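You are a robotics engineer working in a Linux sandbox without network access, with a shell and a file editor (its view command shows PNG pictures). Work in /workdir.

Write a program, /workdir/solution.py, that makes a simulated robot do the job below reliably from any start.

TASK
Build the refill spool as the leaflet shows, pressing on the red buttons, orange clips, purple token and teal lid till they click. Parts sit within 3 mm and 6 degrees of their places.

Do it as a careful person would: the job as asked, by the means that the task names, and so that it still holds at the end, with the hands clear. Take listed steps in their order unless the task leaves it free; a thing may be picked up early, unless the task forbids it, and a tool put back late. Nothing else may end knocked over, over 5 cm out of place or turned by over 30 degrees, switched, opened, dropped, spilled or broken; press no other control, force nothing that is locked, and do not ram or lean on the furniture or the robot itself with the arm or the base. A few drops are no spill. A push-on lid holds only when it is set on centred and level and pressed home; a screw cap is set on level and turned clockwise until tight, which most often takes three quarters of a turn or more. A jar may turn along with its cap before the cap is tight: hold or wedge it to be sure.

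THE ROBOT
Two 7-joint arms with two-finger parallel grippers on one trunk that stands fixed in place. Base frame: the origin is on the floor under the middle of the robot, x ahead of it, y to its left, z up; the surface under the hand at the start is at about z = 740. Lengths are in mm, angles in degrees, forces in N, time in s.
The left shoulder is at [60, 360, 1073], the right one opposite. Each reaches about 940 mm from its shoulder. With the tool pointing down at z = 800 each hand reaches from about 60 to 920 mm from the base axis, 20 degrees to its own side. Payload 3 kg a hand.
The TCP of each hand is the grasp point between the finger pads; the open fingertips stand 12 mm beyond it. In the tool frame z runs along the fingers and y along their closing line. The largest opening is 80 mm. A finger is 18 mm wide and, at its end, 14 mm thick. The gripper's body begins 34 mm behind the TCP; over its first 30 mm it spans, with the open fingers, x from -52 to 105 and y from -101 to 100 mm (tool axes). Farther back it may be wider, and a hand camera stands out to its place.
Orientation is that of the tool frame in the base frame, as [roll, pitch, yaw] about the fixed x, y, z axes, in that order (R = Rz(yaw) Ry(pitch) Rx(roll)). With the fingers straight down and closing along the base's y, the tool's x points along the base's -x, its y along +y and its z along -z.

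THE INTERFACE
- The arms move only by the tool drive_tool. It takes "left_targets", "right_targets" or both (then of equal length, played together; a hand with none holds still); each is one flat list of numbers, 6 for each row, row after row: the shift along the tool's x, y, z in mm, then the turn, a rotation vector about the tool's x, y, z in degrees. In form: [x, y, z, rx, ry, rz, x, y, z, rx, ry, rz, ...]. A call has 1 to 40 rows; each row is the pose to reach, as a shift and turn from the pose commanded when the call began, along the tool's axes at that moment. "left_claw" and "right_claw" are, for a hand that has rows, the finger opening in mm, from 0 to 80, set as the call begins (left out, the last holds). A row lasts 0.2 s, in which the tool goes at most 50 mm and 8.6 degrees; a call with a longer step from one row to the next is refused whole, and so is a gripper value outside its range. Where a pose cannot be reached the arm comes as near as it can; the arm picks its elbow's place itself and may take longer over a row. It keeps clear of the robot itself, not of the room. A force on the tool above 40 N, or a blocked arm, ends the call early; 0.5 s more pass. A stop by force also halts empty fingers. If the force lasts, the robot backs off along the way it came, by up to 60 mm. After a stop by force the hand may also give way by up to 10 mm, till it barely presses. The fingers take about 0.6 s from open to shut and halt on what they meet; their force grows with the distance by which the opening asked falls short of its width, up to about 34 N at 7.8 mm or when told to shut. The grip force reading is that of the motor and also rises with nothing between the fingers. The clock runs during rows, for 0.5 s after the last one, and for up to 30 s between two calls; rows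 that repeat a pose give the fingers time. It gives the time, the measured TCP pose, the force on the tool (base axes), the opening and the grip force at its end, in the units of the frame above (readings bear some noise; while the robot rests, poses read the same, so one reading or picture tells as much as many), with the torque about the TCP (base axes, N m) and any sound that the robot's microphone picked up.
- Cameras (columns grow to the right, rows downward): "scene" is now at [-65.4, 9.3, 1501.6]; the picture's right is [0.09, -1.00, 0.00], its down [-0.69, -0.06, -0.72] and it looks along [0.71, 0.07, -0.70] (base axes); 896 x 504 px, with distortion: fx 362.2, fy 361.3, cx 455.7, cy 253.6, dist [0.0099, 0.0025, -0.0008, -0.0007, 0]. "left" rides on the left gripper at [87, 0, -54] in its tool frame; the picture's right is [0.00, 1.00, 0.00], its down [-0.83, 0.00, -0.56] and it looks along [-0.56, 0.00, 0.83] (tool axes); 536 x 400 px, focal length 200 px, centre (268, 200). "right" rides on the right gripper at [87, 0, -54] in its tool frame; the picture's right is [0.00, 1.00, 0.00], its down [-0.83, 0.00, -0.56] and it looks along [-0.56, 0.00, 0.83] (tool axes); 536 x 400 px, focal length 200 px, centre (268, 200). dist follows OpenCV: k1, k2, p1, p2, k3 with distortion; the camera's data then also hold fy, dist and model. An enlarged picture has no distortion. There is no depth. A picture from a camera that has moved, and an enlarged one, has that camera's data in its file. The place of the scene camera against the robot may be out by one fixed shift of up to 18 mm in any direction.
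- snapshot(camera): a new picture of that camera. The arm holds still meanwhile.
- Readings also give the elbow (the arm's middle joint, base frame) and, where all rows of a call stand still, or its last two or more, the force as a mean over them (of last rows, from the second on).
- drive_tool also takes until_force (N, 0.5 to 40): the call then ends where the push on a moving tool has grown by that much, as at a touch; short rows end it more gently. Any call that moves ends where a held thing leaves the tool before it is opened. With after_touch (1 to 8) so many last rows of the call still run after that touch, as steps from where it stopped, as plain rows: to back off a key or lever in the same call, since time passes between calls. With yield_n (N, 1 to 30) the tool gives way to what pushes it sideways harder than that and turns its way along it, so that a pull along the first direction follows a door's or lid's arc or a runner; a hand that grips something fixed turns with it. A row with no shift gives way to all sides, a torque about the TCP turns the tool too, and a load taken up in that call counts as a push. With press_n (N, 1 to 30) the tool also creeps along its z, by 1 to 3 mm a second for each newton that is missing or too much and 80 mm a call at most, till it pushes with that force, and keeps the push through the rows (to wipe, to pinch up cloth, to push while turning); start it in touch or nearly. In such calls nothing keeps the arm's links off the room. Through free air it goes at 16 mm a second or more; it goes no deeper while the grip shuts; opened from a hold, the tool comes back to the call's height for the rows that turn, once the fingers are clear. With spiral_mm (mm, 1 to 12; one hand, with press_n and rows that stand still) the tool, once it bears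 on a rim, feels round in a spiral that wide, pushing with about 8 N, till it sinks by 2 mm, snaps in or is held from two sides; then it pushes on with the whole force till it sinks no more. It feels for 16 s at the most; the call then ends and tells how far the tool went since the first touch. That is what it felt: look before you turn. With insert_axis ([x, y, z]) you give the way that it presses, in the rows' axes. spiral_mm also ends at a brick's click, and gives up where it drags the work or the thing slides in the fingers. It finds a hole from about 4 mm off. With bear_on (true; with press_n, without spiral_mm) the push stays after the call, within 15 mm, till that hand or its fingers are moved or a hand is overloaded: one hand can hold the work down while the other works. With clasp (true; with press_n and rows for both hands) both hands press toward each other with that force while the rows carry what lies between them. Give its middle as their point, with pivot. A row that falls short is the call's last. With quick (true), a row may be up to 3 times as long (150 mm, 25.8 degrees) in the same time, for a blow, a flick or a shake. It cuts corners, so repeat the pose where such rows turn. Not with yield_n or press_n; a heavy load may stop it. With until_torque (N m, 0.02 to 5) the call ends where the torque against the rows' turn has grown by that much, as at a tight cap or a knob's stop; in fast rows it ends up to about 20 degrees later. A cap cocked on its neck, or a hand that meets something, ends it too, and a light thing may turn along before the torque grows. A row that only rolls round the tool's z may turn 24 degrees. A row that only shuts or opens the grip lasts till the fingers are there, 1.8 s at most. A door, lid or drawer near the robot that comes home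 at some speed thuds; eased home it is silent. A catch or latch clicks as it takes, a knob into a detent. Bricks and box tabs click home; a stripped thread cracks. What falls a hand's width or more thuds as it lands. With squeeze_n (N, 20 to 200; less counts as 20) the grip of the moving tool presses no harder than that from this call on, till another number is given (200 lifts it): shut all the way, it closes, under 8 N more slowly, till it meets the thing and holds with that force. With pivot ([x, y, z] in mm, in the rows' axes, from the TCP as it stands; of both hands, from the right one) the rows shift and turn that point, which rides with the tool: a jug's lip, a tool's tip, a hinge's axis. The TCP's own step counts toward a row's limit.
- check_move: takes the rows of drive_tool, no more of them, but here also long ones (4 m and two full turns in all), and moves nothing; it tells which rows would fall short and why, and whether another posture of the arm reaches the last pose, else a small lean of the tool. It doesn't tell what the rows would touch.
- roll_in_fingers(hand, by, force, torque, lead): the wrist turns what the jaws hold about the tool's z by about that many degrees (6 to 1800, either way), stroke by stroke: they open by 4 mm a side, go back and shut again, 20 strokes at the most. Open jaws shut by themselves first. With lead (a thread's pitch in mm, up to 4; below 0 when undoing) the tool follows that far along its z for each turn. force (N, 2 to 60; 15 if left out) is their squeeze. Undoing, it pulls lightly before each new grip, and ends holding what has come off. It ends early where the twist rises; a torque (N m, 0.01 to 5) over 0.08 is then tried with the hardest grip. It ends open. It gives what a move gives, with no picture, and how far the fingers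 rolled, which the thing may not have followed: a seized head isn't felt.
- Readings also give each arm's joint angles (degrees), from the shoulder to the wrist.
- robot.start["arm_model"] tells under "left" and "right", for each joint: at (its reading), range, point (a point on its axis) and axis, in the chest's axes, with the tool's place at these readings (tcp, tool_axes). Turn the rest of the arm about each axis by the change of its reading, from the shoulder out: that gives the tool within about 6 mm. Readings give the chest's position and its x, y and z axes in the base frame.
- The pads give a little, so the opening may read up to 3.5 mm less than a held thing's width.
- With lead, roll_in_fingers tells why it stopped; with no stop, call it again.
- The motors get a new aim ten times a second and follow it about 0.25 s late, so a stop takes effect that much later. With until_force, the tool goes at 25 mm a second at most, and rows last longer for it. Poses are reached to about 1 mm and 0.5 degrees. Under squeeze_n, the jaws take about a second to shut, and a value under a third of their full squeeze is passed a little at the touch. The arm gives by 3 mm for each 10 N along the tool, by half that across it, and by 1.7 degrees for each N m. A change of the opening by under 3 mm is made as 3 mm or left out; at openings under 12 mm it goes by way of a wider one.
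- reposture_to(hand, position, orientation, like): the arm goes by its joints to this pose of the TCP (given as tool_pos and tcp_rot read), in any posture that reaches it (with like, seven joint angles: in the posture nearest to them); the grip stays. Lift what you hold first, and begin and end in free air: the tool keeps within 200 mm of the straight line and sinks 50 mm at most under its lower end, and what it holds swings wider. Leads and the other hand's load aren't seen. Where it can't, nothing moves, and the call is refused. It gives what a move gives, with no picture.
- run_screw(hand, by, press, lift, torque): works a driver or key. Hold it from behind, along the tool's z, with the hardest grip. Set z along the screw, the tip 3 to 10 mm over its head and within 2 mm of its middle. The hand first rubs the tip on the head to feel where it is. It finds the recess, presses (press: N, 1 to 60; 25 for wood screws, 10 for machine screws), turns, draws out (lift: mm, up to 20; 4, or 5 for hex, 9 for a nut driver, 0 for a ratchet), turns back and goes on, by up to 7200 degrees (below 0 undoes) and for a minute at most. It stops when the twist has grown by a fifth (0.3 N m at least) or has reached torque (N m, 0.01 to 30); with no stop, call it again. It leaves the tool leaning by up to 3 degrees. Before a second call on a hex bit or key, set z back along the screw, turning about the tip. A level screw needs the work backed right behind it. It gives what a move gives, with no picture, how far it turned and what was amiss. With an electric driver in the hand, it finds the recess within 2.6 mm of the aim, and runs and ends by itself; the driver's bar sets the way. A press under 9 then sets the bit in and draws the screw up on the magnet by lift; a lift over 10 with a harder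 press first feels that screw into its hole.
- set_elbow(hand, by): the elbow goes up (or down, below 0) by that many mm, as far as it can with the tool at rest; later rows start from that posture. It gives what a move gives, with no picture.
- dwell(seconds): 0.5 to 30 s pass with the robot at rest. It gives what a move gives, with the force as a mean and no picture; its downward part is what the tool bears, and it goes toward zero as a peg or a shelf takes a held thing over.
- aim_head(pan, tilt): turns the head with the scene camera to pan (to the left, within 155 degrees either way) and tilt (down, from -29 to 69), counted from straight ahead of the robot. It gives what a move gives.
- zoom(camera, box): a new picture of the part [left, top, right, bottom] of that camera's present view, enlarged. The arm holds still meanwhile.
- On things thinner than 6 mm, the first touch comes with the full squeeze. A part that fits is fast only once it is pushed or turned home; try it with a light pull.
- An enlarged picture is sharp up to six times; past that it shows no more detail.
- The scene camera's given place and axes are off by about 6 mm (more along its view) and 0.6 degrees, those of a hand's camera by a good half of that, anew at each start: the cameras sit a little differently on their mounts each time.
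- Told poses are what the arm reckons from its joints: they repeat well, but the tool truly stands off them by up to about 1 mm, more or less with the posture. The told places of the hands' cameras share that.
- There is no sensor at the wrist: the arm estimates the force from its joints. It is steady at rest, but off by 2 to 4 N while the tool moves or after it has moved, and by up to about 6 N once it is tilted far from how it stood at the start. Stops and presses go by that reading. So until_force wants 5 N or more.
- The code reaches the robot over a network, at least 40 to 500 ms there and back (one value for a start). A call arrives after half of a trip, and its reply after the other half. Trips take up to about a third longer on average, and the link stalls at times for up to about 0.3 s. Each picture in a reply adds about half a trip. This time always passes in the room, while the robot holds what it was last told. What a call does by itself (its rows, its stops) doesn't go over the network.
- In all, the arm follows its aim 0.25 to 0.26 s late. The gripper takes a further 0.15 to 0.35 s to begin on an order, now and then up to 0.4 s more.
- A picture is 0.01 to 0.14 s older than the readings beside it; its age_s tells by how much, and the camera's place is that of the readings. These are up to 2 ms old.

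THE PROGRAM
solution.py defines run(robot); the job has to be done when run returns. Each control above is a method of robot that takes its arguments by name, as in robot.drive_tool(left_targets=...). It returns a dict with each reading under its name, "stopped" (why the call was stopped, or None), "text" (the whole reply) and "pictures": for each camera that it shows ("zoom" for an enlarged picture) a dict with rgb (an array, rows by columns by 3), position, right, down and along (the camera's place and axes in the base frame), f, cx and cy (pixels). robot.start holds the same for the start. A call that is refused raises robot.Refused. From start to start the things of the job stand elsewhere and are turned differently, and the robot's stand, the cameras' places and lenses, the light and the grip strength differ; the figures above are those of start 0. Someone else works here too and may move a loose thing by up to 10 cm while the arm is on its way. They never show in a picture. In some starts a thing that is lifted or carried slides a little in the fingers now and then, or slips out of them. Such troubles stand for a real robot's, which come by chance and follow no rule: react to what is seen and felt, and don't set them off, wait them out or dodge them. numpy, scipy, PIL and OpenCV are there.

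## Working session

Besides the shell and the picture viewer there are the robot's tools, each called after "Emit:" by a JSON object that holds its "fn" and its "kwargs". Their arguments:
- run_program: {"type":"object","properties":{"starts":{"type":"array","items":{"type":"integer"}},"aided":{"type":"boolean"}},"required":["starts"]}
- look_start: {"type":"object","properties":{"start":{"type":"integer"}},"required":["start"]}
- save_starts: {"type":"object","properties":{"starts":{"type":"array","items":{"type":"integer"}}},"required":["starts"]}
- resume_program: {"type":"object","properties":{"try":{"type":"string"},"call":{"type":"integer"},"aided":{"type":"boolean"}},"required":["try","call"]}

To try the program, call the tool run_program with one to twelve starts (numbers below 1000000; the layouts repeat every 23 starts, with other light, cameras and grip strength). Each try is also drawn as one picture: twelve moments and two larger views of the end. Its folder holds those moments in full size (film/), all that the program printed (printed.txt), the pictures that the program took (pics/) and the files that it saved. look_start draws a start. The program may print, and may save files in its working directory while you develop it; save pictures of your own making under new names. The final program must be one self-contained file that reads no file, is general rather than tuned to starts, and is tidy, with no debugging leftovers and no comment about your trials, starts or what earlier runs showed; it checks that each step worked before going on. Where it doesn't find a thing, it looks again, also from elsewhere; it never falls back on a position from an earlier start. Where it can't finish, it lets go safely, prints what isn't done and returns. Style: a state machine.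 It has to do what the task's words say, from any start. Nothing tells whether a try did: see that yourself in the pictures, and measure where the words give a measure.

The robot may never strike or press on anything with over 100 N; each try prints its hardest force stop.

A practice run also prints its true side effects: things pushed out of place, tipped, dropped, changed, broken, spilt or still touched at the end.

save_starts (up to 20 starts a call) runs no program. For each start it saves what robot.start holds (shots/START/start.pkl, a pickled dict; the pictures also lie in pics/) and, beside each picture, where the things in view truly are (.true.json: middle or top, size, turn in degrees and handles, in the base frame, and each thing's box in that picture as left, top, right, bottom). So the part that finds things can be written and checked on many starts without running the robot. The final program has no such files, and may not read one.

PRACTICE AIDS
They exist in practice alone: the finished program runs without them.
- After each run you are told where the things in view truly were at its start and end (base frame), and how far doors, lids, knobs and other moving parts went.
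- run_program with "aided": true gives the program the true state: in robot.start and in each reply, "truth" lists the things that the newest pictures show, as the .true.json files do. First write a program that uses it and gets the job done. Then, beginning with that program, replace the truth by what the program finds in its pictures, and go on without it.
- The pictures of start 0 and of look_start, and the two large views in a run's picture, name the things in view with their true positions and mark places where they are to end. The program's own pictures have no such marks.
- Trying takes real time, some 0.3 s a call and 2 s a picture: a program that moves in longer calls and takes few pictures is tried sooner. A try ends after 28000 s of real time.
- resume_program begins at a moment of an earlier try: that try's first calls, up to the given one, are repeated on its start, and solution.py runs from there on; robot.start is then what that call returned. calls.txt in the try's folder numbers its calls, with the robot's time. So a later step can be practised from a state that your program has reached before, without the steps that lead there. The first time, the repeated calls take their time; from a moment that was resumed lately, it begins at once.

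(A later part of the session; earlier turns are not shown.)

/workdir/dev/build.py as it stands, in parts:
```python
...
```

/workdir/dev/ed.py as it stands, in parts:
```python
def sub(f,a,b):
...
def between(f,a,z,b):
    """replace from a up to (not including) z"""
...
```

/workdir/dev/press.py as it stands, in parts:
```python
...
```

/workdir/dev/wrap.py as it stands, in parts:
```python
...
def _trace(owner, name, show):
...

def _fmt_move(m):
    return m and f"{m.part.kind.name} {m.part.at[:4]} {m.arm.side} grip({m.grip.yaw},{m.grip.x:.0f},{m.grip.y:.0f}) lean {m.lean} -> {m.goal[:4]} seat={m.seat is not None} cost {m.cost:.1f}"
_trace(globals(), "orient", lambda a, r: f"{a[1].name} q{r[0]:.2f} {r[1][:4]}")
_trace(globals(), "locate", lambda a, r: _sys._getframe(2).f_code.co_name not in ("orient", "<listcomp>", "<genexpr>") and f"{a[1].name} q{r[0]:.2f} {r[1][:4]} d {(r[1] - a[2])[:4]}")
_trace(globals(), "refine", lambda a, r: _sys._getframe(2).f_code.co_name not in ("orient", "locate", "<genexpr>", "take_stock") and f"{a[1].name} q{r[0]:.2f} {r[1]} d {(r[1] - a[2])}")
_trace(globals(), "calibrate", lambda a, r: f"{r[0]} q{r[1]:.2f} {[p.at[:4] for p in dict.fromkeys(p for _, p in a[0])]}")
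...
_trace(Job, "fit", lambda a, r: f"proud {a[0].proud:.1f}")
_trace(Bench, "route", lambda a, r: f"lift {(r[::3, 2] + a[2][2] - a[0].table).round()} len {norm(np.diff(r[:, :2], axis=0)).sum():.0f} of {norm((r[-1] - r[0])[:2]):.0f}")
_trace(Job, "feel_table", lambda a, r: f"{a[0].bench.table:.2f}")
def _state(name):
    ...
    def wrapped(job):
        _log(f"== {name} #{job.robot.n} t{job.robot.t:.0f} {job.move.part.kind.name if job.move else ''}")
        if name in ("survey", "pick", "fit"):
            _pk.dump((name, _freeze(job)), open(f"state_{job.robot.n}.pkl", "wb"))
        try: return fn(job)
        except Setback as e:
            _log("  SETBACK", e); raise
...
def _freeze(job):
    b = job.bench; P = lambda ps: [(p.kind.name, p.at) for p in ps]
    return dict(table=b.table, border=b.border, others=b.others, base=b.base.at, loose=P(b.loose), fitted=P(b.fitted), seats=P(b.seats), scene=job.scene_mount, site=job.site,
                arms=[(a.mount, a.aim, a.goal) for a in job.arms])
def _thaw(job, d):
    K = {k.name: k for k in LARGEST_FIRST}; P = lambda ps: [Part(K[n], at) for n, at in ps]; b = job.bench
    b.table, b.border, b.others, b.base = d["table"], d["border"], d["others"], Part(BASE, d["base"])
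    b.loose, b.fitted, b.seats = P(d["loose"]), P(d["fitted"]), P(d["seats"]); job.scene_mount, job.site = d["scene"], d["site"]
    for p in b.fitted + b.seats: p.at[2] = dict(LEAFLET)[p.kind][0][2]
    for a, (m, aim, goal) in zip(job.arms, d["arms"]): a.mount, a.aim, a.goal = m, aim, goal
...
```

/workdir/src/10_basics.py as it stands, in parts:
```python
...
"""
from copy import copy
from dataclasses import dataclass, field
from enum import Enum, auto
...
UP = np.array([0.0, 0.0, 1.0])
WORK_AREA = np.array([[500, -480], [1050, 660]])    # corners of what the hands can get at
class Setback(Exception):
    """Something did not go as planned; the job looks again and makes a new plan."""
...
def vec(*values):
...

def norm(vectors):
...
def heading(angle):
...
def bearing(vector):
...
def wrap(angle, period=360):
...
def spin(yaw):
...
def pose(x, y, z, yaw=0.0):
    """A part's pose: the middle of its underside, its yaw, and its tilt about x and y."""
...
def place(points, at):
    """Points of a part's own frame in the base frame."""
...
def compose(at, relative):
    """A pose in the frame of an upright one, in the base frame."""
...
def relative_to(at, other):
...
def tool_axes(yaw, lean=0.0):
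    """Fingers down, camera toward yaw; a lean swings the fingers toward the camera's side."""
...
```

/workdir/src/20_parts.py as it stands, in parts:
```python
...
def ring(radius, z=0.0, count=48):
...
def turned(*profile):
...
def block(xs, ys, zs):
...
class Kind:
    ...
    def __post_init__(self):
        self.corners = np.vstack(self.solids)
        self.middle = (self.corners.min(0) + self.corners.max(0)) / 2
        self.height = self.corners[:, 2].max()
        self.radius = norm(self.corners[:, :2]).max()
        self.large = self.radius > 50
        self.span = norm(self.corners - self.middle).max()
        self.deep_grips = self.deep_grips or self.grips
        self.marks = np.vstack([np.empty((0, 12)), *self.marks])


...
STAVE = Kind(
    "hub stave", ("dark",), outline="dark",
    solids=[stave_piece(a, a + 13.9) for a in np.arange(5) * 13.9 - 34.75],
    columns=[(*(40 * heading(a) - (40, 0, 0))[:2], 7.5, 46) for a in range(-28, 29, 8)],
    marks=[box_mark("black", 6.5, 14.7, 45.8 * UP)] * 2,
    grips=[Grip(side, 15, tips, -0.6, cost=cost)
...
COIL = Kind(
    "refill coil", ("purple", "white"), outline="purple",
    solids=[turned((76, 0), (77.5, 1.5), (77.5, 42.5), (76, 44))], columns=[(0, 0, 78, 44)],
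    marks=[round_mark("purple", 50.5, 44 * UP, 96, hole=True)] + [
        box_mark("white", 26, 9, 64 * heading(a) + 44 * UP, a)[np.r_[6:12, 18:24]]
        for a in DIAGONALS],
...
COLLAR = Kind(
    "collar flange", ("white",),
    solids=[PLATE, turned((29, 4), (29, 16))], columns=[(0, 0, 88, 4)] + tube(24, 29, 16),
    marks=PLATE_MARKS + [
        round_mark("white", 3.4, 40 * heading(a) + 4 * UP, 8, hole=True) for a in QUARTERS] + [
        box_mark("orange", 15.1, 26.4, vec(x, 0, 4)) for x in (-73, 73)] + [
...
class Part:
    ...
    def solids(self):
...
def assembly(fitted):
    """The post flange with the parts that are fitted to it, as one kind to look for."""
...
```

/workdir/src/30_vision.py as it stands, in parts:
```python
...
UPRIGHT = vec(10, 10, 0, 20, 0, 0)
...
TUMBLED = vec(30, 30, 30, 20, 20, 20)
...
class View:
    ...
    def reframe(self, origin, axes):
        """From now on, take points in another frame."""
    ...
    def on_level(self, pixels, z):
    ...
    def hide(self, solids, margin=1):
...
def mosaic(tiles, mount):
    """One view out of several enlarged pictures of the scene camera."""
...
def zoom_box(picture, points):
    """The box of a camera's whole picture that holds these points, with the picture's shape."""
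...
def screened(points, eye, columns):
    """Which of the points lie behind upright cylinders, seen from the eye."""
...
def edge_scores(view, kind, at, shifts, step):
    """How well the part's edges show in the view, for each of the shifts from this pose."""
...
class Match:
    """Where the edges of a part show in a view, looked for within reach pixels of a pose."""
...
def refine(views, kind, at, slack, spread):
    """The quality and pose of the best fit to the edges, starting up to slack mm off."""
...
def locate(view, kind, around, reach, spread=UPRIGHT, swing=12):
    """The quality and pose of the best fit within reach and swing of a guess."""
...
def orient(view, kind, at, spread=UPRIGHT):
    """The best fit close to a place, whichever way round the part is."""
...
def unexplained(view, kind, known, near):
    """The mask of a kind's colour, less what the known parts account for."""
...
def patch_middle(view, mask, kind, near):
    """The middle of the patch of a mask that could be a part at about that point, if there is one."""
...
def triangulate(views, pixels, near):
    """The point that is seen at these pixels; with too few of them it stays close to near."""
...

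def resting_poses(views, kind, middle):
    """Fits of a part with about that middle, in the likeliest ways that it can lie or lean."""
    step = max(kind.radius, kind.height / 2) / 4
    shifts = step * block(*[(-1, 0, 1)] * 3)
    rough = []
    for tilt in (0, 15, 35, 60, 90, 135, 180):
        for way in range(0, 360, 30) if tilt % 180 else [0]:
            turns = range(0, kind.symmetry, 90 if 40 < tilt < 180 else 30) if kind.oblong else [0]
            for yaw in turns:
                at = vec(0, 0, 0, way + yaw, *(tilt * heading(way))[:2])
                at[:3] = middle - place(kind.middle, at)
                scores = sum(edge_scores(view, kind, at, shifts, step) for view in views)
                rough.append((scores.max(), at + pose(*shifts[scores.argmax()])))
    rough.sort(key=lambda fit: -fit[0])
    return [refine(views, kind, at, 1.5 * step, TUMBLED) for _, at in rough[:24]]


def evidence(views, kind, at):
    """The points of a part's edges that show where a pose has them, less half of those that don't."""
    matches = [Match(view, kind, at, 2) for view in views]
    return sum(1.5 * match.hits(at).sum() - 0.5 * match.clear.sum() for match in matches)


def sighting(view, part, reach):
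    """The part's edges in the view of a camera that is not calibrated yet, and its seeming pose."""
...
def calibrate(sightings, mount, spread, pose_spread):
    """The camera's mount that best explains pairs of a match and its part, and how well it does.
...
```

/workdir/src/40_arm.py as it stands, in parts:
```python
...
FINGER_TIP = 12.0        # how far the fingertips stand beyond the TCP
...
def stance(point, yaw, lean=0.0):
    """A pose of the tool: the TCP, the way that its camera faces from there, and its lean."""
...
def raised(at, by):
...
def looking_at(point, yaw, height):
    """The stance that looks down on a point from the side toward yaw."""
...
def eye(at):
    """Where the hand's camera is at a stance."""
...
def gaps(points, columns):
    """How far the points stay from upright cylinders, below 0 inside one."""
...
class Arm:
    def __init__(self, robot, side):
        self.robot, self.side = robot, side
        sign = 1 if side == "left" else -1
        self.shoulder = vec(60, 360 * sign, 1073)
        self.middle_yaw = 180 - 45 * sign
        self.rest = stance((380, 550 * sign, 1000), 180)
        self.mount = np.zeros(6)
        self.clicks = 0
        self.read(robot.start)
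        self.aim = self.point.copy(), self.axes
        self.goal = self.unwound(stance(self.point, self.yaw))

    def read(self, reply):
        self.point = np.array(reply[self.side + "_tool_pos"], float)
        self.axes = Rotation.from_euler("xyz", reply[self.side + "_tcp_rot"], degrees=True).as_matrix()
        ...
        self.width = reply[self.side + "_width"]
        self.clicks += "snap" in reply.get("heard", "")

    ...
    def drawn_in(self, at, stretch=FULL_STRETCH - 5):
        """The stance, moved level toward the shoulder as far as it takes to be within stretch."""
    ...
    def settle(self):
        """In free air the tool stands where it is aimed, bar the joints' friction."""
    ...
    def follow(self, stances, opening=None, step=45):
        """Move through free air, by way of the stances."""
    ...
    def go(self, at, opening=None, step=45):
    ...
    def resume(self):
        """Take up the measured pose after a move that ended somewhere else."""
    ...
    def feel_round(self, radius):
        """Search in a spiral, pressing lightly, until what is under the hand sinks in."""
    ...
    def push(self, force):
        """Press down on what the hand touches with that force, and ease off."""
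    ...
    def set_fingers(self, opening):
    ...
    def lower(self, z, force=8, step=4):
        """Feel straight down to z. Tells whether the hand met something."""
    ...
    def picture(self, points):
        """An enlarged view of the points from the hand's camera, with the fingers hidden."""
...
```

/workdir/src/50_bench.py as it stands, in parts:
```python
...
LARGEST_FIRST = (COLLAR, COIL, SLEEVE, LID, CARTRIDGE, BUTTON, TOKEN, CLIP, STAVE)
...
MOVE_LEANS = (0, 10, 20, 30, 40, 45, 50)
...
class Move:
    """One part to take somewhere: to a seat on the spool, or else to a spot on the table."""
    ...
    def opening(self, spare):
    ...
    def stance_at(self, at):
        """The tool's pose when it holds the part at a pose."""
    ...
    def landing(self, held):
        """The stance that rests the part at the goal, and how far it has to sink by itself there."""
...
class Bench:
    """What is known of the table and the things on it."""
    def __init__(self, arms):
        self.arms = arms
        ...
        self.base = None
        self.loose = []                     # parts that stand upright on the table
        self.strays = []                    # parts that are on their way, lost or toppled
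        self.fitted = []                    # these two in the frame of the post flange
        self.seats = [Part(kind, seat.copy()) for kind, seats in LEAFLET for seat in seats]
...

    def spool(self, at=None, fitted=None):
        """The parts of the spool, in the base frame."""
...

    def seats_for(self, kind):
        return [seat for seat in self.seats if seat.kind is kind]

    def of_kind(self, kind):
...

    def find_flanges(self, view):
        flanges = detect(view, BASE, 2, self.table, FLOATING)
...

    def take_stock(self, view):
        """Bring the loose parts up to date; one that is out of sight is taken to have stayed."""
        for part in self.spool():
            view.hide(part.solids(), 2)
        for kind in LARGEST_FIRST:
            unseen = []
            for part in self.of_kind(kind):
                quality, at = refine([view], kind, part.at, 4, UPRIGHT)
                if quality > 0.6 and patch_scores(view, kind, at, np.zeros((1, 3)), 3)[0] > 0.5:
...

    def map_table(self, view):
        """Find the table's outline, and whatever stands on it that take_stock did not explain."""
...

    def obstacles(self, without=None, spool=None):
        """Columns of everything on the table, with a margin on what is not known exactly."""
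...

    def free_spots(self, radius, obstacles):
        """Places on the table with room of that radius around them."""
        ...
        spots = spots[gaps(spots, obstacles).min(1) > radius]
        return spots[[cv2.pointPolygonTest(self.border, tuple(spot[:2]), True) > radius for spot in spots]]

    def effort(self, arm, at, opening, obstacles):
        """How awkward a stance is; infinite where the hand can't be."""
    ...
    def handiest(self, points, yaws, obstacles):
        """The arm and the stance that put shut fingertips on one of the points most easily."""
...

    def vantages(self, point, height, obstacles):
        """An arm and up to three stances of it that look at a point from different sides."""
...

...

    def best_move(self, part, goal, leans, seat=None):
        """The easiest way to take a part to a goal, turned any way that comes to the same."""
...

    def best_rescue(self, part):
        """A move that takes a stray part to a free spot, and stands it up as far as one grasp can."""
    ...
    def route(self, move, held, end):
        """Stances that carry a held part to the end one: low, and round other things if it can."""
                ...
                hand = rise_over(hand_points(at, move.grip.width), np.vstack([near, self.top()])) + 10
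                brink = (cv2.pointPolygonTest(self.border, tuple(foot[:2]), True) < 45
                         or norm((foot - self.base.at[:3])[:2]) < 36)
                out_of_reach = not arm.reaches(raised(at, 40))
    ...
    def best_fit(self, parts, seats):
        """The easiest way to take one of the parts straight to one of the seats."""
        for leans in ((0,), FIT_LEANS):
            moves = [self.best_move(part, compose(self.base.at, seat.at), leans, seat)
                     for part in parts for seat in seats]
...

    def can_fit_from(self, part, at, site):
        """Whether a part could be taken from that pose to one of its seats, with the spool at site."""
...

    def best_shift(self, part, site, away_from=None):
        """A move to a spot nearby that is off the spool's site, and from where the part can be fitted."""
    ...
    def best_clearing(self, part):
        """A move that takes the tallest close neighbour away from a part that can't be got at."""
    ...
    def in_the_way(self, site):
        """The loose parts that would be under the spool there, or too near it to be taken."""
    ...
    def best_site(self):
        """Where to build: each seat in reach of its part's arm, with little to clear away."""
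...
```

View /workdir/start0/pics/000_scene.png

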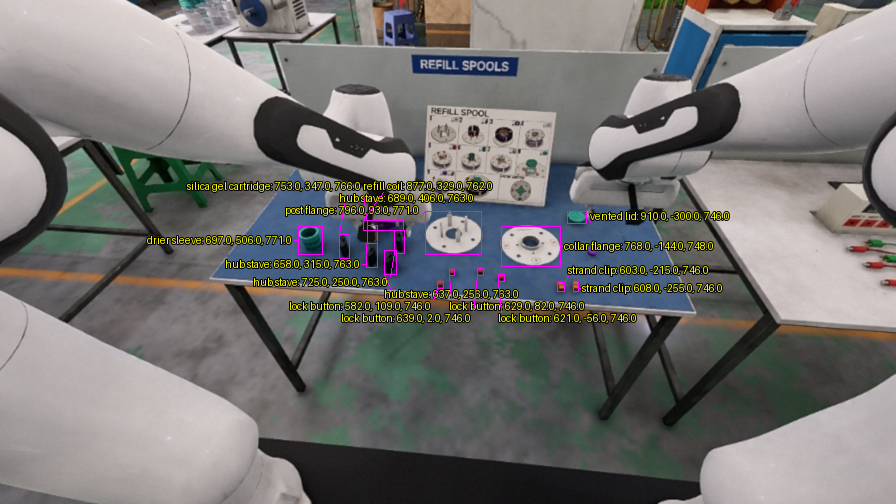

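```bash
cd /workdir; cat > /tmp/e1.py <<'EOF'
exec(open('/workdir/dev/ed.py').read())
sub('b','from copy import copy\n','from contextlib import suppress\nfrom copy import copy\n')
sub('p','        self.large = self.radius > 50\n','        self.large = self.radius > 50\n        self.pressed = self.clicks or self.release > 0\n')
# vision: turn a round part's marks into place
between('v','def resting_poses','def evidence','''def resting_poses(views, kind, middle):
    """Fits of a part with about that middle, in the likeliest ways that it can lie or lean."""
    step = max(kind.radius, kind.height / 2) / 4
    shifts = step * block(*[(-1, 0, 1)] * 3)
    rough = []
    for tilt in (0, 15, 35, 60, 90, 135, 180):
        for way in range(0, 360, 30) if tilt % 180 else [0]:
            turns = range(0, kind.symmetry, 90 if 40 < tilt < 180 else 30) if kind.oblong else [0]
            for yaw in turns:
                at = vec(0, 0, 0, way + yaw, *(tilt * heading(way))[:2])
                at[:3] = middle - place(kind.middle, at)
                scores = sum(edge_scores(view, kind, at, shifts, step) for view in views)
                rough.append((scores.max(), at + pose(*shifts[scores.argmax()])))
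    rough.sort(key=lambda fit: -fit[0])
    fits = sorted((refine(views, kind, at, 1.5 * step, TUMBLED) for _, at in rough[:24]),
                  key=lambda fit: -fit[0])
    for _, at in fits[:4] if kind.symmetry and not kind.oblong else ():
        at = search(views[0], kind, at, 0, 1.5, range(0, kind.symmetry, 2))[1]
        fits.append(refine(views, kind, at, 2.5, TUMBLED))
    return fits


''')
# bench
sub('B','''        self.loose = []                     # parts that stand upright on the table
        self.strays = []                    # parts that are on their way, lost or toppled
''','''        self.loose = []
        self.missing = None                 # the part that is on its way, or whose place is in doubt
''')
sub('B','''    def find_flanges(self, view):''','''    def stands(self, part):
        return part.tilt() < 5 and abs(part.at[2] - self.table) < 2.5

    def strays(self):
        """The loose parts that are toppled, or lie on something else."""
        return [part for part in self.loose if not self.stands(part)]

    def find_flanges(self, view):''')
sub('B','''    def take_stock(self, view):''','''    def find_spool(self, view):
        kind = assembly(self.fitted)
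        quality, at = locate(view, kind, self.base.at, 8)
        if quality < 0.4:
            quality, at = orient(view, kind, search(view, kind, self.base.at, 115, 4)[1])
        if quality < 0.4:
            raise Setback("the spool is not in sight")
        if norm((at - self.base.at)[:4]) > 4:
            self.base.at = at

    def take_stock(self, view):''')
sub('B','''        for part in self.spool():
            view.hide(part.solids(), 2)
        for kind in LARGEST_FIRST:
            unseen = []
            for part in self.of_kind(kind):
''','''        for part in self.spool() + self.strays():
            view.hide(part.solids(), 2)
        for kind in LARGEST_FIRST:
            unseen = []
            for part in filter(self.stands, self.of_kind(kind)):
''')
between('B','    def spool(self','    def seats_for','''    def spool(self):
        """The parts of the spool, in the base frame."""
        return [self.base] + [self.seated(seat) for seat in self.fitted]

    def seated(self, seat):
        return Part(seat.kind, compose(self.base.at, seat.at))

''')
between('B','    def obstacles(self','    def free_spots','''    def spool_columns(self):
        return np.vstack([part.columns() for part in self.spool()])

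    def top(self):
        """The table as a column."""
        return np.array([(0, 0, 1e4, self.table)])

    def obstacles(self, without=None):
        """Columns of everything on the table, with a margin on what is not known exactly."""
        loose = [part.columns() + (0, 0, 4, 1) for part in self.loose if part is not without]
        return np.vstack([self.others, *loose] + ([] if without is self.base else [self.spool_columns()]))

''')
between('B','    def vantages(self','    def best_move','''    def vantages(self, point, height):
        """An arm and up to three stances of it that look at a point from different sides."""
        arm = min(self.arms, key=lambda arm: norm(point - arm.shoulder))
        obstacles, options, chosen = self.obstacles(), [], []
        for yaw in range(0, 360, 30):
            wanted = looking_at(point, yaw, height)
            at = arm.drawn_in(wanted)
            options.append((self.effort(arm, at, 80, obstacles) + norm(at - wanted) / 5
                            + 10 * screened(point[None], eye(at), obstacles)[0], at))
        for cost, at in sorted(options, key=lambda option: option[0]):
            if cost < np.inf and all(abs(wrap(at[3] - other[3])) > 70 for other in chosen):
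                chosen.append(at)
        return arm, sorted(chosen[:3], key=arm.twist)

    def leads(self, view):
        """Points at which the view shows the missing part's colour, the nearest to its last place first."""
        kind, near = self.missing.kind, self.missing.middle()
        mask = unexplained(view, kind, self.spool() + self.loose, near)
        columns = np.vstack([self.top(), self.spool_columns()])
        points = []
        for pixel in cv2.connectedComponentsWithStats(mask)[3][1:]:
            ray = np.vstack([view.on_level(pixel[None], self.table + z) for z in range(150, -1, -2)])
            point = ray[(gaps(ray, columns).min(1) < min(kind.radius, kind.height / 2)).argmax()]
            if (self.inside(point) > -5 and point[0] < WORK_AREA[1, 0]
                    and all(norm(point - other) > kind.span for other in points)
                    and patch_middle(view, mask, kind, point) is not None):
                points.append(point)
        return sorted(points, key=lambda point: norm((point - near)[:2]))[:3]

    def recognise(self, views, point):
        """The missing part as it lies at about that point, if the views show it there."""
        kind, known = self.missing.kind, self.spool() + self.loose
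        for view in views:
            view.screens = self.spool_columns()
            view.hide([solid for part in known if part.kind is kind for solid in part.solids()])
        fits = [refine(views, kind, part.at, 4, TUMBLED) for part in map(self.seated, self.seats_for(kind))
                if norm(part.middle() - point) < kind.span + 20]
        fits = [(quality, at) for quality, at in fits if self.seat_of(Part(kind, at))[1] < np.inf]
        pixels = [patch_middle(view, unexplained(view, kind, known, point), kind, point) for view in views]
        if any(pixel is not None for pixel in pixels):
            fits += resting_poses(views, kind, triangulate(views, pixels, point))
        poses = [at for quality, at in fits
                 if quality > 0.4 and place(kind.corners, at)[:, 2].min() > self.table - 4]
        return Part(kind, max(poses, key=lambda at: evidence(views, kind, at))) if poses else None

    def seat_of(self, part):
        """The open seat nearest to a part, and how proud of it the part stands; infinite if it is off it."""
        kind = part.kind
        seat = min(self.seats_for(kind), key=lambda seat: norm((self.seated(seat).at - part.at)[:2]))
        off = relative_to(self.seated(seat).at, part.at)
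        askew = abs(wrap(off[3], kind.symmetry)) if kind.oblong or kind.large else 0
        true = norm(off[:2]) < 3 and off[2] > -3 and max(askew, part.tilt()) < 5.5
        return seat, off[2] if true else np.inf

''')
sub('B','''    def free_spots(self, radius, obstacles):''','''    def inside(self, point):
        """How far a point is inside the table's outline."""
        return cv2.pointPolygonTest(self.border, tuple(point[:2]), True)

    def free_spots(self, radius, obstacles):''')
sub('B','''        return spots[[cv2.pointPolygonTest(self.border, tuple(spot[:2]), True) > radius for spot in spots]]''','''        return spots[[self.inside(spot) > radius for spot in spots]]''')
sub('B','''                brink = (cv2.pointPolygonTest(self.border, tuple(foot[:2]), True) < 45
                         or norm((foot - self.base.at[:3])[:2]) < 36)''','''                brink = self.inside(foot) < 45 or norm((foot - self.base.at[:3])[:2]) < 36''')
sub('B','''self.best_move(part, compose(self.base.at, seat.at), leans, seat)''','''self.best_move(part, self.seated(seat).at, leans, seat)''')
EOF
python3 /tmp/e1.py
cat > src/60_job.py <<'EOF'
# ---------------------------------------------------------------- the job

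HEADROOM = 150                              # over the table, for an empty hand on its way
MOST_STEPS = 100                            # of the state machine, for any one part
PUSHES = (15, 22, 22, 30, 30, 38, 38)       # newtons, in the order in which they are tried
SCENE_SPREAD = (15, 15, 15, 0.5, 0.5, 0.5)  # how far the cameras may sit off their told poses
HAND_SPREAD = (8, 8, 8, 0.5, 0.5, 0.5)


class State(Enum):
    MEASURE = auto()
    SURVEY = auto()
    SEARCH = auto()
    PLAN = auto()
    PICK = auto()
    SET_DOWN = auto()
    FIT = auto()
    PRESS = auto()
    CHECK = auto()
    RECOVER = auto()
    GIVE_UP = auto()
    DONE = auto()


class Job:
    def __init__(self, robot):
        self.robot = robot
        self.arms = [Arm(robot, "left"), Arm(robot, "right")]
        self.bench = Bench(self.arms)
        self.scene_mount = np.zeros(6)
        self.calibrated = False
        self.site = None            # where the spool is built
        self.move = None
        self.held = None            # the pose of the held part in the frame of the hand
        self.first_seen = None      # the same, as the hand's camera had it at the grasp
        self.proud = 0              # how far the part stood over its seat when it was let go
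        self.presses = 0
        self.steps = 0

    def run(self):
        state = State.MEASURE
        while state is not State.DONE:
            self.steps += 1
            if self.steps > MOST_STEPS:
                state = State.GIVE_UP
            try:
                state = getattr(self, state.name.lower())()
            except (Setback, self.robot.Refused) as setback:
                print("Setback:", setback)
                state = State.RECOVER

    # -- looking

    def travel(self, arm, at, opening=None):
        arm.travel(at, self.bench.table + HEADROOM, opening)

    def park(self):
        for arm in self.arms:
            arm.park(self.bench.table + HEADROOM)

    def scene(self):
        """The whole table as the scene camera sees it, with the arms out of the way."""
        self.park()
        whole = self.robot.start["pictures"]["scene"]
        (near, right), (far, left) = WORK_AREA + [[20, 20], [-40, -20]]
        middle = (left + right) / 2
        boxes = [zoom_box(whole, block((near, far), sides, self.bench.table + vec(0, 60)))
                 for sides in ((middle - 10, left), (right, middle + 10))]
        return mosaic([self.robot.zoom(camera="scene", box=box)["pictures"]["zoom"] for box in boxes],
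                      self.scene_mount)

    @staticmethod
    def close_up(arm, part, reach):
        levels = (0,) if part.kind.radius > 80 else (0, part.kind.height)
        return arm.picture(place(turned(*((part.kind.radius + reach, z) for z in levels)), part.at))

    def look_from(self, arm, part, yaw, height):
        """Bring the hand's camera to look down on a flange, turned by yaw from the arm's side."""
        yaw += bearing(arm.shoulder - part.at[:3])
        self.travel(arm, arm.drawn_in(looking_at(part.at[:3], yaw, height)))

    def look_round(self, point, height, reach):
        """Views of what is within reach of a point, from up to three sides."""
        self.park()
        arm, stances = self.bench.vantages(point, height)
        views = []
        for at in stances:
            self.travel(arm, at, 80)
            views.append(arm.picture(point + turned((reach, -reach / 2), (reach, reach / 2))))
            if norm((point - self.bench.base.at[:3])[:2]) < 120:
                with suppress(Setback):
                    self.measure_spool(arm)
        return views

    def measure_spool(self, arm, just_fitted=()):
        """Fix the spool's pose from where the hand is."""
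        bench = self.bench
        fitted = [*bench.fitted, *just_fitted]
        level = 50 if any(part.kind is COLLAR for part in fitted) else 0
        view = arm.picture(ring(98, level) + bench.base.at[:3])
        if self.held is not None:
            view.hide(Part(self.move.part.kind, self.in_hand()).solids(), 6)
        quality, at = locate(view, assembly(fitted), bench.base.at, 10)
        if quality < 0.4:
            raise Setback("the spool is not where it was seen")
        bench.base.at = at

    def clues(self):
        """Points where the missing part may be: by the scene camera, its seats, and a hand's tour."""
        bench = self.bench
        last = bench.missing.middle()
        yield from bench.leads(self.scene())
        seats = [bench.seated(seat).middle() for seat in bench.seats_for(bench.missing.kind)]
        yield from sorted(seats, key=lambda point: norm(point - last))
        tour = block((650, 880), np.linspace(*WORK_AREA[:, 1] + (90, -90), 5), [bench.table])
        for point in [last, bench.base.at[:3], *sorted(tour, key=lambda point: norm(point - last))]:
            for view in self.look_round(point, 250, 170):
                yield from bench.leads(view)

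    # -- holding

    def take_up(self, part):
        """From now on, the part's place is in doubt until it has been put somewhere."""
        if part is not self.bench.base:
            self.bench.loose = [other for other in self.bench.loose if other is not part]
            self.bench.missing = part
        self.presses = 0
        for arm in self.arms:
            arm.clicked = False

    def clicked(self):
        return any(arm.clicked for arm in self.arms)

    def holding(self):
        width, move = self.move.arm.width, self.move
        return width > 1.5 and abs(width - move.grip.width) < (4 if move.seat else 7)

    def in_hand(self):
        """The pose of the part that is held."""
        return compose(pose(*self.move.arm.point, self.move.arm.yaw), self.held)

    def seated(self):
        """The pose that the part of the present move has in its seat."""
        return self.bench.seated(self.move.seat).at

    def stance_to_put(self, at):
        """The tool's pose that has the held part at a pose."""
        yaw = at[3] - self.held[3]
        return stance(at[:3] - spin(yaw) @ self.held[:3], yaw, self.move.lean)

    def view_of_hold(self):
        """A view of the held part, in the frame of the hand."""
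        move, arm = self.move, self.move.arm
        view = self.close_up(arm, Part(move.part.kind, self.in_hand()), 8)
        view.reframe(arm.point, arm.axes @ tool_axes(0, move.lean).T)
        return view

    def check_hold(self):
        """See that the part sits between the fingers as it did, or allow for a level slide."""
        kind, view = self.move.part.kind, self.view_of_hold()
        stayed = Match(view, kind, self.first_seen, 6).quality(self.first_seen)
        quality, now = refine([view], kind, self.first_seen, 4, (3, 0.5, 3, 3, 0, 3))
        slid = (now - self.first_seen) * (quality > stayed + 0.25)
        if max(quality, stayed) < 0.4 or abs(slid[5]) > 2:
            raise Setback(f"the {kind.name} has slid in the fingers")
        self.held[:4] += slid[:4]

    def carry(self, end):
        """Take the held part along, till the tool is at the end stance."""
        move, arm = self.move, self.move.arm
        way = self.bench.route(move, self.held, end)
        step = 20 if move.part.kind in (COIL, STAVE) else 30
        arm.go(way[0], step=step)
        arm.follow(way[1:], step=step)
        if arm.goal[2] > end[2] + 1:
            arm.go(end, step=step)
        if not self.holding():
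            raise Setback(f"the {move.part.kind.name} is no longer between the fingers")

    def let_go(self):
        move, arm = self.move, self.move.arm
        move.part.at = self.in_hand()
        arm.set_fingers(move.opening(10))
        self.held = None
        arm.go(raised(arm.goal, 40), step=20)

    def accept(self, seat):
        """Count the missing part as fitted."""
        bench = self.bench
        bench.seats.remove(seat)
        bench.fitted.append(seat)
        bench.missing, bench.avoid, self.steps = None, [], 0
        return State.SURVEY

    # -- the states

    def measure(self):
        """Find the flanges, feel the table's height, and calibrate the three cameras on them."""
        bench = self.bench
        view = self.scene()
        bench.find_flanges(view)
        flanges = [bench.base] + bench.of_kind(COLLAR)
        seen = [(sighting(view, flange, 10)[0], flange) for flange in flanges]
        self.scene_mount = calibrate(seen, self.scene_mount, SCENE_SPREAD, (5, 5, 0, 5, 0, 0))[0]
        bench.take_stock(view)
        bench.map_table(view)
        self.feel_table()
        for arm, flange in zip(self.arms, flanges):
            flange.at[2] = bench.table
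            self.calibrate_hand(arm, flange)
        self.scene_mount = calibrate(seen, np.zeros(6), SCENE_SPREAD, np.zeros(6))[0]
        bench.loose = flanges[1:]
        self.calibrated = True
        return State.SURVEY

    def feel_table(self):
        bench = self.bench
        obstacles = bench.obstacles() + (0, 0, 25, 0)
        arm, at = bench.handiest(bench.free_spots(35, obstacles)[::3], [180], obstacles)
        self.travel(arm, raised(at, 30), opening=0)
        if not arm.lower(at[2] - 25, step=2):
            raise Setback("the table is not where it should be")
        bench.table = arm.point[2] - FINGER_TIP
        arm.go(raised(arm.goal, 30))
        arm.go(raised(arm.goal, 120), opening=80)
        if arm is not self.arms[0]:
            self.park()

    def calibrate_hand(self, arm, flange):
        sightings = []
        for yaw, height in ((0, 180), (70, 130), (0, 110), (-70, 130)):
            self.look_from(arm, flange, yaw, height)
            reach = 20 if sightings else 45
            match, at = sighting(self.close_up(arm, flange, reach), flange, reach)
            flange.at[[0, 1, 3]] = at[[0, 1, 3]]
            sightings.append((match, flange))
        arm.mount, quality = calibrate(sightings, arm.mount, HAND_SPREAD, UPRIGHT)
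        if quality < 0.5:
            raise Setback(f"the {arm.side} camera's pictures do not agree")
        self.park()

    def survey(self):
        """See where everything on the table is now."""
        bench, self.move = self.bench, None
        if bench.missing:
            return State.SEARCH
        view = self.scene()
        if not bench.strays():
            bench.find_spool(view)
        bench.take_stock(view)
        bench.map_table(view)
        return State.PLAN

    def search(self):
        """Find the missing part, and go on from how it lies."""
        bench, kind, tried = self.bench, self.bench.missing.kind, []
        for point in self.clues():
            if all(norm(point - other) > 10 for other in tried):
                tried.append(point)
                part = bench.recognise(self.look_round(point, HEADROOM, kind.span + 25), point)
                if part:
                    break
        else:
            print(f"The {kind.name} is nowhere to be seen.")
            return State.GIVE_UP
        seat, self.proud = bench.seat_of(part)
        if self.clicked() or self.proud < 2.5 and not kind.clicks:
            if self.proud > 3:
                print(f"Not done: the {kind.name} has clicked in, but does not sit true.")
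            return self.accept(seat)
        if self.proud < 8 and kind.pressed and self.presses < 2:
            tops = place(ring(kind.press_radius, kind.height, 8), part.at)
            arm, at = bench.handiest(tops, range(0, 360, 30), bench.obstacles())
            self.move = Move(part, arm, None, 0, part.at, seat)
            self.park()
            self.travel(arm, raised(at, 40))
            return State.PRESS
        if bench.stands(part):
            part.at = pose(*part.at[:2], bench.table, part.at[3])
        bench.loose.append(part)
        bench.missing = None
        return State.SURVEY

    def plan(self):
        """Choose the next move: stand a stray up, get the post flange to its site, or the next step."""
        bench = self.bench
        if not bench.seats:
            return State.DONE
        kind = bench.seats[0].kind
        if self.site is None:
            self.site = bench.best_site()
        if bench.strays():
            self.move = bench.best_rescue(bench.strays()[0]) or bench.best_clearing(bench.strays()[0])
        elif not bench.fitted and norm((self.site - bench.base.at)[:2]) > 5:
            blockers = bench.in_the_way(self.site)
            self.move = (bench.best_shift(blockers[0], self.site) if blockers
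                         else bench.best_move(bench.base, self.site, MOVE_LEANS))
        elif bench.of_kind(kind):
            self.move = bench.best_step(kind)
        else:
            self.take_up(bench.seated(bench.seats[0]))
            return State.SEARCH
        if not self.move:
            self.site = None
            raise Setback("no way was found to go on")
        return State.PICK

    def pick(self):
        """Measure the part from close by, and grasp it."""
        bench, move = self.bench, self.move
        arm, part, kind = move.arm, move.part, move.part.kind
        if kind.large and move.seat:
            self.look_from(arm, bench.base, 0, 170)
            self.measure_spool(arm)
        self.travel(arm, raised(move.stance_at(part.at), 150 if kind.large else 75), move.opening(16))
        self.take_up(part)
        if bench.stands(part):
            quality, at = locate(self.close_up(arm, part, 14), kind, part.at, 12)
            if quality < 0.5:
                raise Setback(f"the {kind.name} is not where it was seen")
            part.at = at
        grasp = move.stance_at(part.at)
        arm.go(raised(grasp, part.columns()[:, 3].max() + 24 - grasp[2]))
        if bench.stands(part) and not screened(part.at[None, :3], eye(arm.goal), bench.obstacles(part))[0]:
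            quality, at = refine([self.close_up(arm, part, 8)], kind, part.at, 2, (2, 2, 0, 2, 0, 0))
            if quality < 0.3 or norm((at - part.at)[:2]) > 3:
                raise Setback(f"the {kind.name} has been moved")
        if arm.lower(grasp[2]):
            raise Setback(f"the fingers met something over the {kind.name}")
        arm.settle()
        arm.set_fingers(0)
        self.held = relative_to(pose(*arm.point, arm.yaw), part.at)
        self.held[1] = relative_to(pose(*grasp[:4]), part.at)[1]
        if kind.oblong:
            self.held[3] = -move.grip.yaw
        if not self.holding():
            raise Setback(f"the {kind.name} is not between the fingers")
        if not move.seat:
            return State.SET_DOWN
        quality, seen = refine([self.view_of_hold()], kind, self.held, 2, (2, 0.3, 1, 0.5, 0, 2))
        self.first_seen = seen if quality > 0.5 else self.held.copy()
        return State.FIT

    def set_down(self):
        """Put the held part on the table. One that was not upright has to be looked at again."""
        bench, move, arm, part = self.bench, self.move, self.move.arm, self.move.part
        end = move.landing(self.held)[0]
        self.carry(raised(end, 15))
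        arm.lower(end[2] - 0.5, step=2)
        self.let_go()
        if move.pitch or part.tilt() > 5:
            part.at = move.goal
        else:
            part.at = pose(*part.at[:2], bench.table, part.at[3])
            if bench.missing:
                bench.loose.append(part)
                bench.missing = None
        return State.SURVEY

    def fit(self):
        """Carry the part over its seat, feel it in, and push it on till it clicks if it has to."""
        move, arm, kind = self.move, self.move.arm, self.move.part.kind
        move.seat.at[3] = wrap(move.seat.at[3] + move.turn)
        self.carry(raised(self.stance_to_put(self.seated()), kind.entry + (10 if kind.large else 18)))
        self.check_hold()
        if not kind.large:
            self.measure_spool(arm)
        home = self.stance_to_put(self.seated())
        enough = home[2] + (kind.entry / 2 if kind.clicks else kind.entry - 12 if kind.release else 1.5)
        arm.go(raised(home, arm.goal[2] - home[2]))
        for shift in [vec(0, 0, 0), *ring(1, 0, 4), *ring(2, 0, 6)]:
            arm.go(raised(home, kind.entry + 4) + stance(shift, 0))
            arm.lower(home[2] + kind.release - 3, force=10, step=2)
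            if kind.clicks and arm.point[2] > enough:
                arm.feel_round(3)
            self.proud = arm.point[2] - home[2]
            if arm.point[2] < enough or self.clicked():
                for force in PUSHES[:4]:
                    if kind.clicks and not self.clicked():
                        arm.push(force)
                self.let_go()
                return State.PRESS if kind.pressed else State.CHECK
            arm.go(raised(arm.goal, 5))
        raise Setback(f"the {kind.name} does not go into its place")

    def press(self):
        """Press on the part with shut fingers, till it has clicked and is felt to be home."""
        arm, kind = self.move.arm, self.move.part.kind
        self.presses += 1
        at = self.seated()
        top = at[:3] + kind.height * UP + kind.press_radius * heading(bearing(arm.point - at[:3]))
        home = stance(top + FINGER_TIP * UP, *arm.goal[3:])
        arm.go(raised(home, self.proud + 10), opening=0)
        arm.lower(home[2] - 8, step=2)

        def is_home():
            return arm.point[2] < home[2] + 3 and (self.clicked() or not kind.clicks)

        for force in PUSHES:
            if not is_home():
                arm.push(force)
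        done, proud = is_home(), arm.point[2] - home[2]
        arm.go(raised(arm.goal, 30), step=20)
        if not done or proud < -3:
            raise Setback(f"the {kind.name} is not home, by {proud:.1f} mm")
        return State.CHECK

    def check(self):
        """Look at the part in its seat."""
        bench, arm, seat, kind = self.bench, self.move.arm, self.move.seat, self.move.part.kind
        over = stance(self.seated()[:3] + (kind.height + (130 if kind.large else 75)) * UP, arm.goal[3])
        arm.go(arm.drawn_in(over), opening=80)
        self.measure_spool(arm, [seat])
        view = self.close_up(arm, bench.seated(seat), 8)
        view.screens = bench.spool_columns()
        quality, at = refine([view], kind, self.seated(), 3, (3, 3, 0, 6, 0, 0))
        if quality < 0.4 or bench.seat_of(Part(kind, at))[1] > 1:
            raise Setback(f"the {kind.name} is not seen to sit true")
        return self.accept(seat)

    def recover(self):
        """See where the hands have stopped, and put a part that is still held back on the table."""
        bench, move = self.bench, self.move
        for arm in self.arms:
            arm.read(self.robot.dwell(seconds=0.5))
            arm.resume()
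        if move and move.grip:
            bench.avoid.append((move.arm, move.stance_at(move.part.at)[3]))
        if self.held is not None and self.holding() and not self.clicked():
            goal = move.part.at if bench.stands(move.part) else move.goal
            self.move = Move(move.part, move.arm, move.grip, move.lean, goal)
            return State.SET_DOWN
        if self.held is not None:
            move.part.at = pose(*self.in_hand()[:2], bench.table, self.in_hand()[3])
            self.held = None
            move.arm.set_fingers(max(move.opening(16), move.arm.width + 10))
        return State.SURVEY if self.calibrated else State.MEASURE

    def give_up(self):
        print("Not done:", ", ".join(seat.kind.name for seat in self.bench.seats))
        with suppress(Setback, self.robot.Refused):
            if self.held is not None:
                self.move.arm.lower(self.bench.table + FINGER_TIP)
                self.let_go()
            self.park()
        return State.DONE


def run(robot):
    Job(robot).run()
EOF
cat > /tmp/e2.py <<'EOF'
exec(open('/workdir/dev/ed.py').read())
sub('a','        self.clicks = 0\n','        self.clicked = False\n')
sub('a','''        self.clicks += "snap" in reply.get("heard", "")''','''        self.clicked |= "snap" in reply.get("heard", "")''')
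sub('j','''        move.seat.at[3] = wrap(move.seat.at[3] + move.turn)\n''','')
sub('B','''    def can_fit_from(self''','''    def best_step(self, kind):
        """A move that fits a part of a kind, or else one that makes way for that."""
        parts = self.of_kind(kind)
        move = self.best_fit(parts, self.seats_for(kind))
        if move:
            move.seat.at[3] = move.goal[3] - self.base.at[3]
        for part in parts:
            move = (move or self.best_shift(part, self.base.at) or self.best_clearing(part)
                    or self.best_rescue(part))
        return move

    def can_fit_from(self''')
# wrapper
sub('w','''_trace(Bench, "route", lambda a, r: f"lift {(r[::3, 2] + a[2][2] - a[0].table).round()}''','''_trace(Bench, "leads", lambda a, r: f"{np.round(r).tolist()}")
_trace(Bench, "vantages", lambda a, r: f"{r[0].side} {np.round(r[1]).tolist()}")
_trace(Bench, "recognise", lambda a, r: f"at {a[2]} -> " + (f"{r.at} tilt {r.tilt():.0f} mid {r.middle()} q {[round(Match(v, r.kind, r.at, 2).quality(r.at), 2) for v in a[1]]} proud {a[0].seat_of(r)[1]:.1f}" if r else "None"))
_trace(Bench, "route", lambda a, r: f"lift {(r[::3, 2] + a[2][2] - a[0].table).round()}''')
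sub('w','''("orient", "locate", "<genexpr>", "take_stock")''','''("orient", "locate", "<genexpr>", "take_stock", "resting_poses")''')
sub('w','''lean {m.lean} ->''','''w{m.grip.width:.0f} lean {m.lean}{m.pitch:+.0f} ->''')
sub('w','''if name in ("survey", "pick", "fit"):''','''if name in ("survey", "pick", "fit", "search"):''')
sub('w','''                arms=[(a.mount''','''                missing=P([b.missing] if b.missing else []), arms=[(a.mount''')
sub('w','''    for p in b.fitted + b.seats''','''    b.missing = (P(d.get("missing", [])) + [None])[0]
    for p in b.fitted + b.seats''')
EOF
python3 /tmp/e2.py; python3 dev/build.py dev; python3 dev/press.py 020 021 2>&1 | tail -12; cat dev/lib.py
```

```text
built 1923 lines
start10 740.3 | stav -0.6 | stav -0.3 | stav -0.3 | stav 0.5(7) | coil 19.7 8N-0.1 | flan -0.0 | butt 0.9 22N+0.7 | butt 1.1s 22N+0.4 | butt 1.2 22N+0.7 | butt 0.7 15N+0.7 | slee -0.2 | cart 23.1 8N+0.6 | lid 0.8 15N+0.2 | toke 0.0 8N+0.9 | clip 0.8 22N+0.2 | clip 0.7 22N-0.1
start11 740.1 | stav -0.1 | stav -0.3 | stav -0.5 | stav 0.2 | coil 20.1 8N+0.0 | flan -0.2 | butt 1.2 22N+0.5 | butt 1.0s 15N+0.9 | butt 1.6s 22N+0.5 | butt 0.9 22N+0.6 | slee -0.4 | cart 22.7 8N+0.5 | lid 1.1 15N+1.5 | toke 0.1 8N+1.0 | clip 1.1 15N+0.4 | clip 0.4 15N+0.3
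start23 740.6 | stav -0.4 | stav -0.4 | stav -0.5 | stav -0.7 | coil 19.2 8N-0.8 | flan -0.1 | butt 0.9s 22N-0.5 | butt 1.3s 22N+0.2 | butt 1.0 15N+0.0 | butt 2.3s 22N-0.5 | slee -0.2 | cart 23.0 8N-0.3 | lid 1.1 15N+1.2 | toke -0.2s 8N+1.0 | clip 1.2 22N+0.2 | clip 0.7 22N-0.1
start24 741.4 | stav 0.3 | stav 0.4 | stav 0.1 | stav -0.8 | coil 19.8 8N-0.1 | flan -0.5 | butt X | butt 1.4s 22N+0.1 | butt 1.6s 30N-1.1 | butt 1.2 22N+0.6 | butt 1.7s 22N+0.7 | slee -0.8 | cart 22.8 8N+0.7 | lid 0.9 15N-0.1 | toke -0.2s 8N-0.2 | clip 0.7s 22N-1.3 | clip 0.4 15N-1.3
start26 740.3 | stav X | stav -0.3 | stav -0.7 | stav 0.6(4) | stav -0.7 | coil 20.1 8N+0.0 | flan -0.4 | butt 1.5s 15N+0.7 | butt 1.1s 15N+0.5 | butt 1.1s 15N+0.6 | butt 1.4 22N+0.4 | slee X | slee 0.2 | cart 23.1 8N+0.5 | lid X
start28 740.4 | stav -0.1 | stav 0.2 | stav 0.2 | stav -0.4 | coil 19.5 8N+0.1 | flan -0.1 | butt 1.3 22N+0.7 | butt 1.0 22N+0.6 | butt 1.3 15N+0.7 | butt 1.3 22N+0.6 | slee -0.4 | cart 46.3(4) 22N+0.9 | lid 1.0 22N-0.2 | toke 0.3 8N+0.8 | clip 0.7 8N+0.3 | clip 0.6 15N+0.9
start4 740.5 | stav -0.1 | stav 0.0 | stav 0.2 | stav -0.2 | coil 19.9 8N-0.3 | flan 0.3 | butt 1.2 22N+0.4 | butt X | butt 1.4 22N+0.1 | butt 1.3 22N+0.2 | butt 0.6s 22N+0.4 | slee 0.0 | cart 23.0 8N+0.4 | lid 1.0 22N+0.4 | toke 0.2s 8N+1.2 | clip -0.8 8N+0.4 | clip 0.9 15N+0.5
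start7 739.1 | stav -0.2 | stav -0.5 | stav 0.0 | stav 0.4 | coil 21.9 8N+1.0 | flan -0.6 | butt 0.8s 22N+0.6 | butt 1.0s 22N+1.4 | butt 1.5s 22N+1.6 | butt 1.1s 22N+1.5 | slee -0.2 | cart 22.7 8N+2.3 | lid 0.8 22N+0.2 | toke -0.5s 8N+1.1 | clip 0.7s 22N+0.3 | clip 0.9s 22N+0.5
start11 740 | cart 23.0 8N+0.6 | lid 1.1 8N+0.2 | toke -0.1 8N+0.9 | clip 1.4 8N+0.6 | clip 0.4 8N+0.4
import glob, json, pickle, time, sys
SRC=sorted(glob.glob('/workdir/src/*.py'))
def load_src(upto='99'):
    return '\n'.join(open(f).read() for f in SRC if f.split('/')[-1][:2]<=upto)
def pic(path):
    import cv2, numpy as np
    d=json.load(open(path[:-4]+'.json')); d={k:(np.array(v) if isinstance(v,list) else v) for k,v in d.items()}
    d['rgb']=cv2.imread(path)[...,::-1].copy(); return d
def truth(k):
    s={}
    for cam in ('scene','left','right'):
        for t in json.load(open(f'/workdir/shots/{k}/pics/000_{cam}.true.json'))['things']: s[(t['name'],tuple(t['centre']))]=t
    return list(s.values())
```

```bash
cd /workdir; grep -h -A4 "left the tool" runs/019*/log.txt runs/020*/log.txt | cut -c1-260 | head -50
```

```text
    #234 t435 r n10  [633.1 -16.5 816.7] yaw-141.5 F [-0.5 -1.5 -0.3] w 0.0 el1259 stopped in row 4 (right hand): the held thing left the tool; the commanded pose is now the measured one
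  SETBACK the right hand was stopped: stopped in row 4 (right hand): the held thing left the tool; the commanded pose is now the measured one
== recover #234 t435 lock button
    #235 t436 r n0 {'seconds': 0.5} [633.  -16.5 816.9] yaw-141.5 F [-0.2 -0.7 -0.2] w 0.0 el1259 
    #236 t438 r n0 {'seconds': 0.5} [633.  -16.5 816.9] yaw-141.5 F [-0.1 -0.7 -0.1] w 0.0 el1259 
    #237 t439 r n1 {'right_claw': 31.0} [633.  -16.5 816.9] yaw-141.5 F [-0.2 -0.8  0. ] w 31.0 el1259 
--
    #414 t736 l n7  [796.8 509.2 793.1] yaw30.0 F [-1.1  0.4 -1. ] w 31.5 el1208 stopped in row 6 (left hand): the held thing left the tool; the commanded pose is now the measured one
  SETBACK the left hand was stopped: stopped in row 6 (left hand): the held thing left the tool; the commanded pose is now the measured one
== recover #414 t736 silica gel cartridge
    #415 t737 r n0 {'seconds': 0.5} [ 380.  -550.1  999.6] yaw-179.8 F [-0.1  0.7 -0.9] w 79.5 el1390 
    #416 t739 r n0 {'seconds': 0.5} [ 380.  -550.1  999.5] yaw-179.8 F [ 0.   0.7 -0.9] w 79.5 el1390 
    #417 t740 l n1 {'left_claw': 58.0} [797.1 509.1 793.2] yaw29.9 F [-1.6  0.8  0.1] w 57.5 el1208 
--
    #63 t121 l n5  [678.4 437.3 799.1] yaw165.5 F [ 1.2 -1.5  0.3] w 0.0 el1276 stopped in row 5 (left hand): the held thing left the tool; the commanded pose is now the measured one
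  SETBACK the left hand was stopped: stopped in row 5 (left hand): the held thing left the tool; the commanded pose is now the measured one
== recover #63 t121 hub stave
    #64 t122 r n0 {'seconds': 0.5} [ 380.2 -550.  1000.3] yaw180.0 F [-2.1 -0.3  0.9] w 80.0 el1390 
    #65 t123 r n0 {'seconds': 0.5} [ 380.2 -550.  1000.3] yaw180.0 F [-2.2 -0.3  0.8] w 80.0 el1390 
    #66 t124 l n1 {'left_claw': 31.0} [678.4 437.5 799. ] yaw165.5 F [ 1.2 -1.4  0.3] w 31.2 el1276 
--
    #362 t591 l n20  [777.7 362.4 822.6] yaw150.7 F [ 1.1 -1.3  0.3] w 0.0 el1224 stopped in row 6 (left hand): the held thing left the tool; the commanded pose is now the measured one
  SETBACK the left hand was stopped: stopped in row 6 (left hand): the held thing left the tool; the commanded pose is now the measured one
== recover #362 t591 drier sleeve
    #363 t592 r n0 {'seconds': 0.5} [ 379.9 -550.3  999.6] yaw-179.8 F [-0.2  1.3 -0.9] w 80.0 el1391 
    #364 t594 r n0 {'seconds': 0.5} [ 379.9 -550.3  999.6] yaw-179.8 F [-0.1  1.2 -1. ] w 80.0 el1391 
    #365 t595 l n1 {'left_claw': 72.0} [777.7 362.5 822.6] yaw150.7 F [ 0.6 -0.7  0.1] w 71.6 el1224 
--
    #465 t764 r n17  [730.1  61.8 878.4] yaw-103.6 F [ 0.1  0.  -0.1] w 17.6 el1152 stopped in row 17 (right hand): the held thing left the tool; the commanded pose is now the measured one
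  SETBACK the right hand was stopped: stopped in row 17 (right hand): the held thing left the tool; the commanded pose is now the measured one
== recover #465 t764 vented lid
    #466 t765 r n0 {'seconds': 0.5} [730.   61.8 878.6] yaw-103.7 F [0.2 0.5 0.3] w 0.0 el1152 
    #467 t767 r n0 {'seconds': 0.5} [730.   61.8 878.5] yaw-103.7 F [0.3 0.5 0.2] w 0.0 el1152 
    #468 t768 r n1 {'right_claw': 72.0} [730.   61.8 878.5] yaw-103.7 F [0.2 0.4 0.3] w 72.0 el1152 
```

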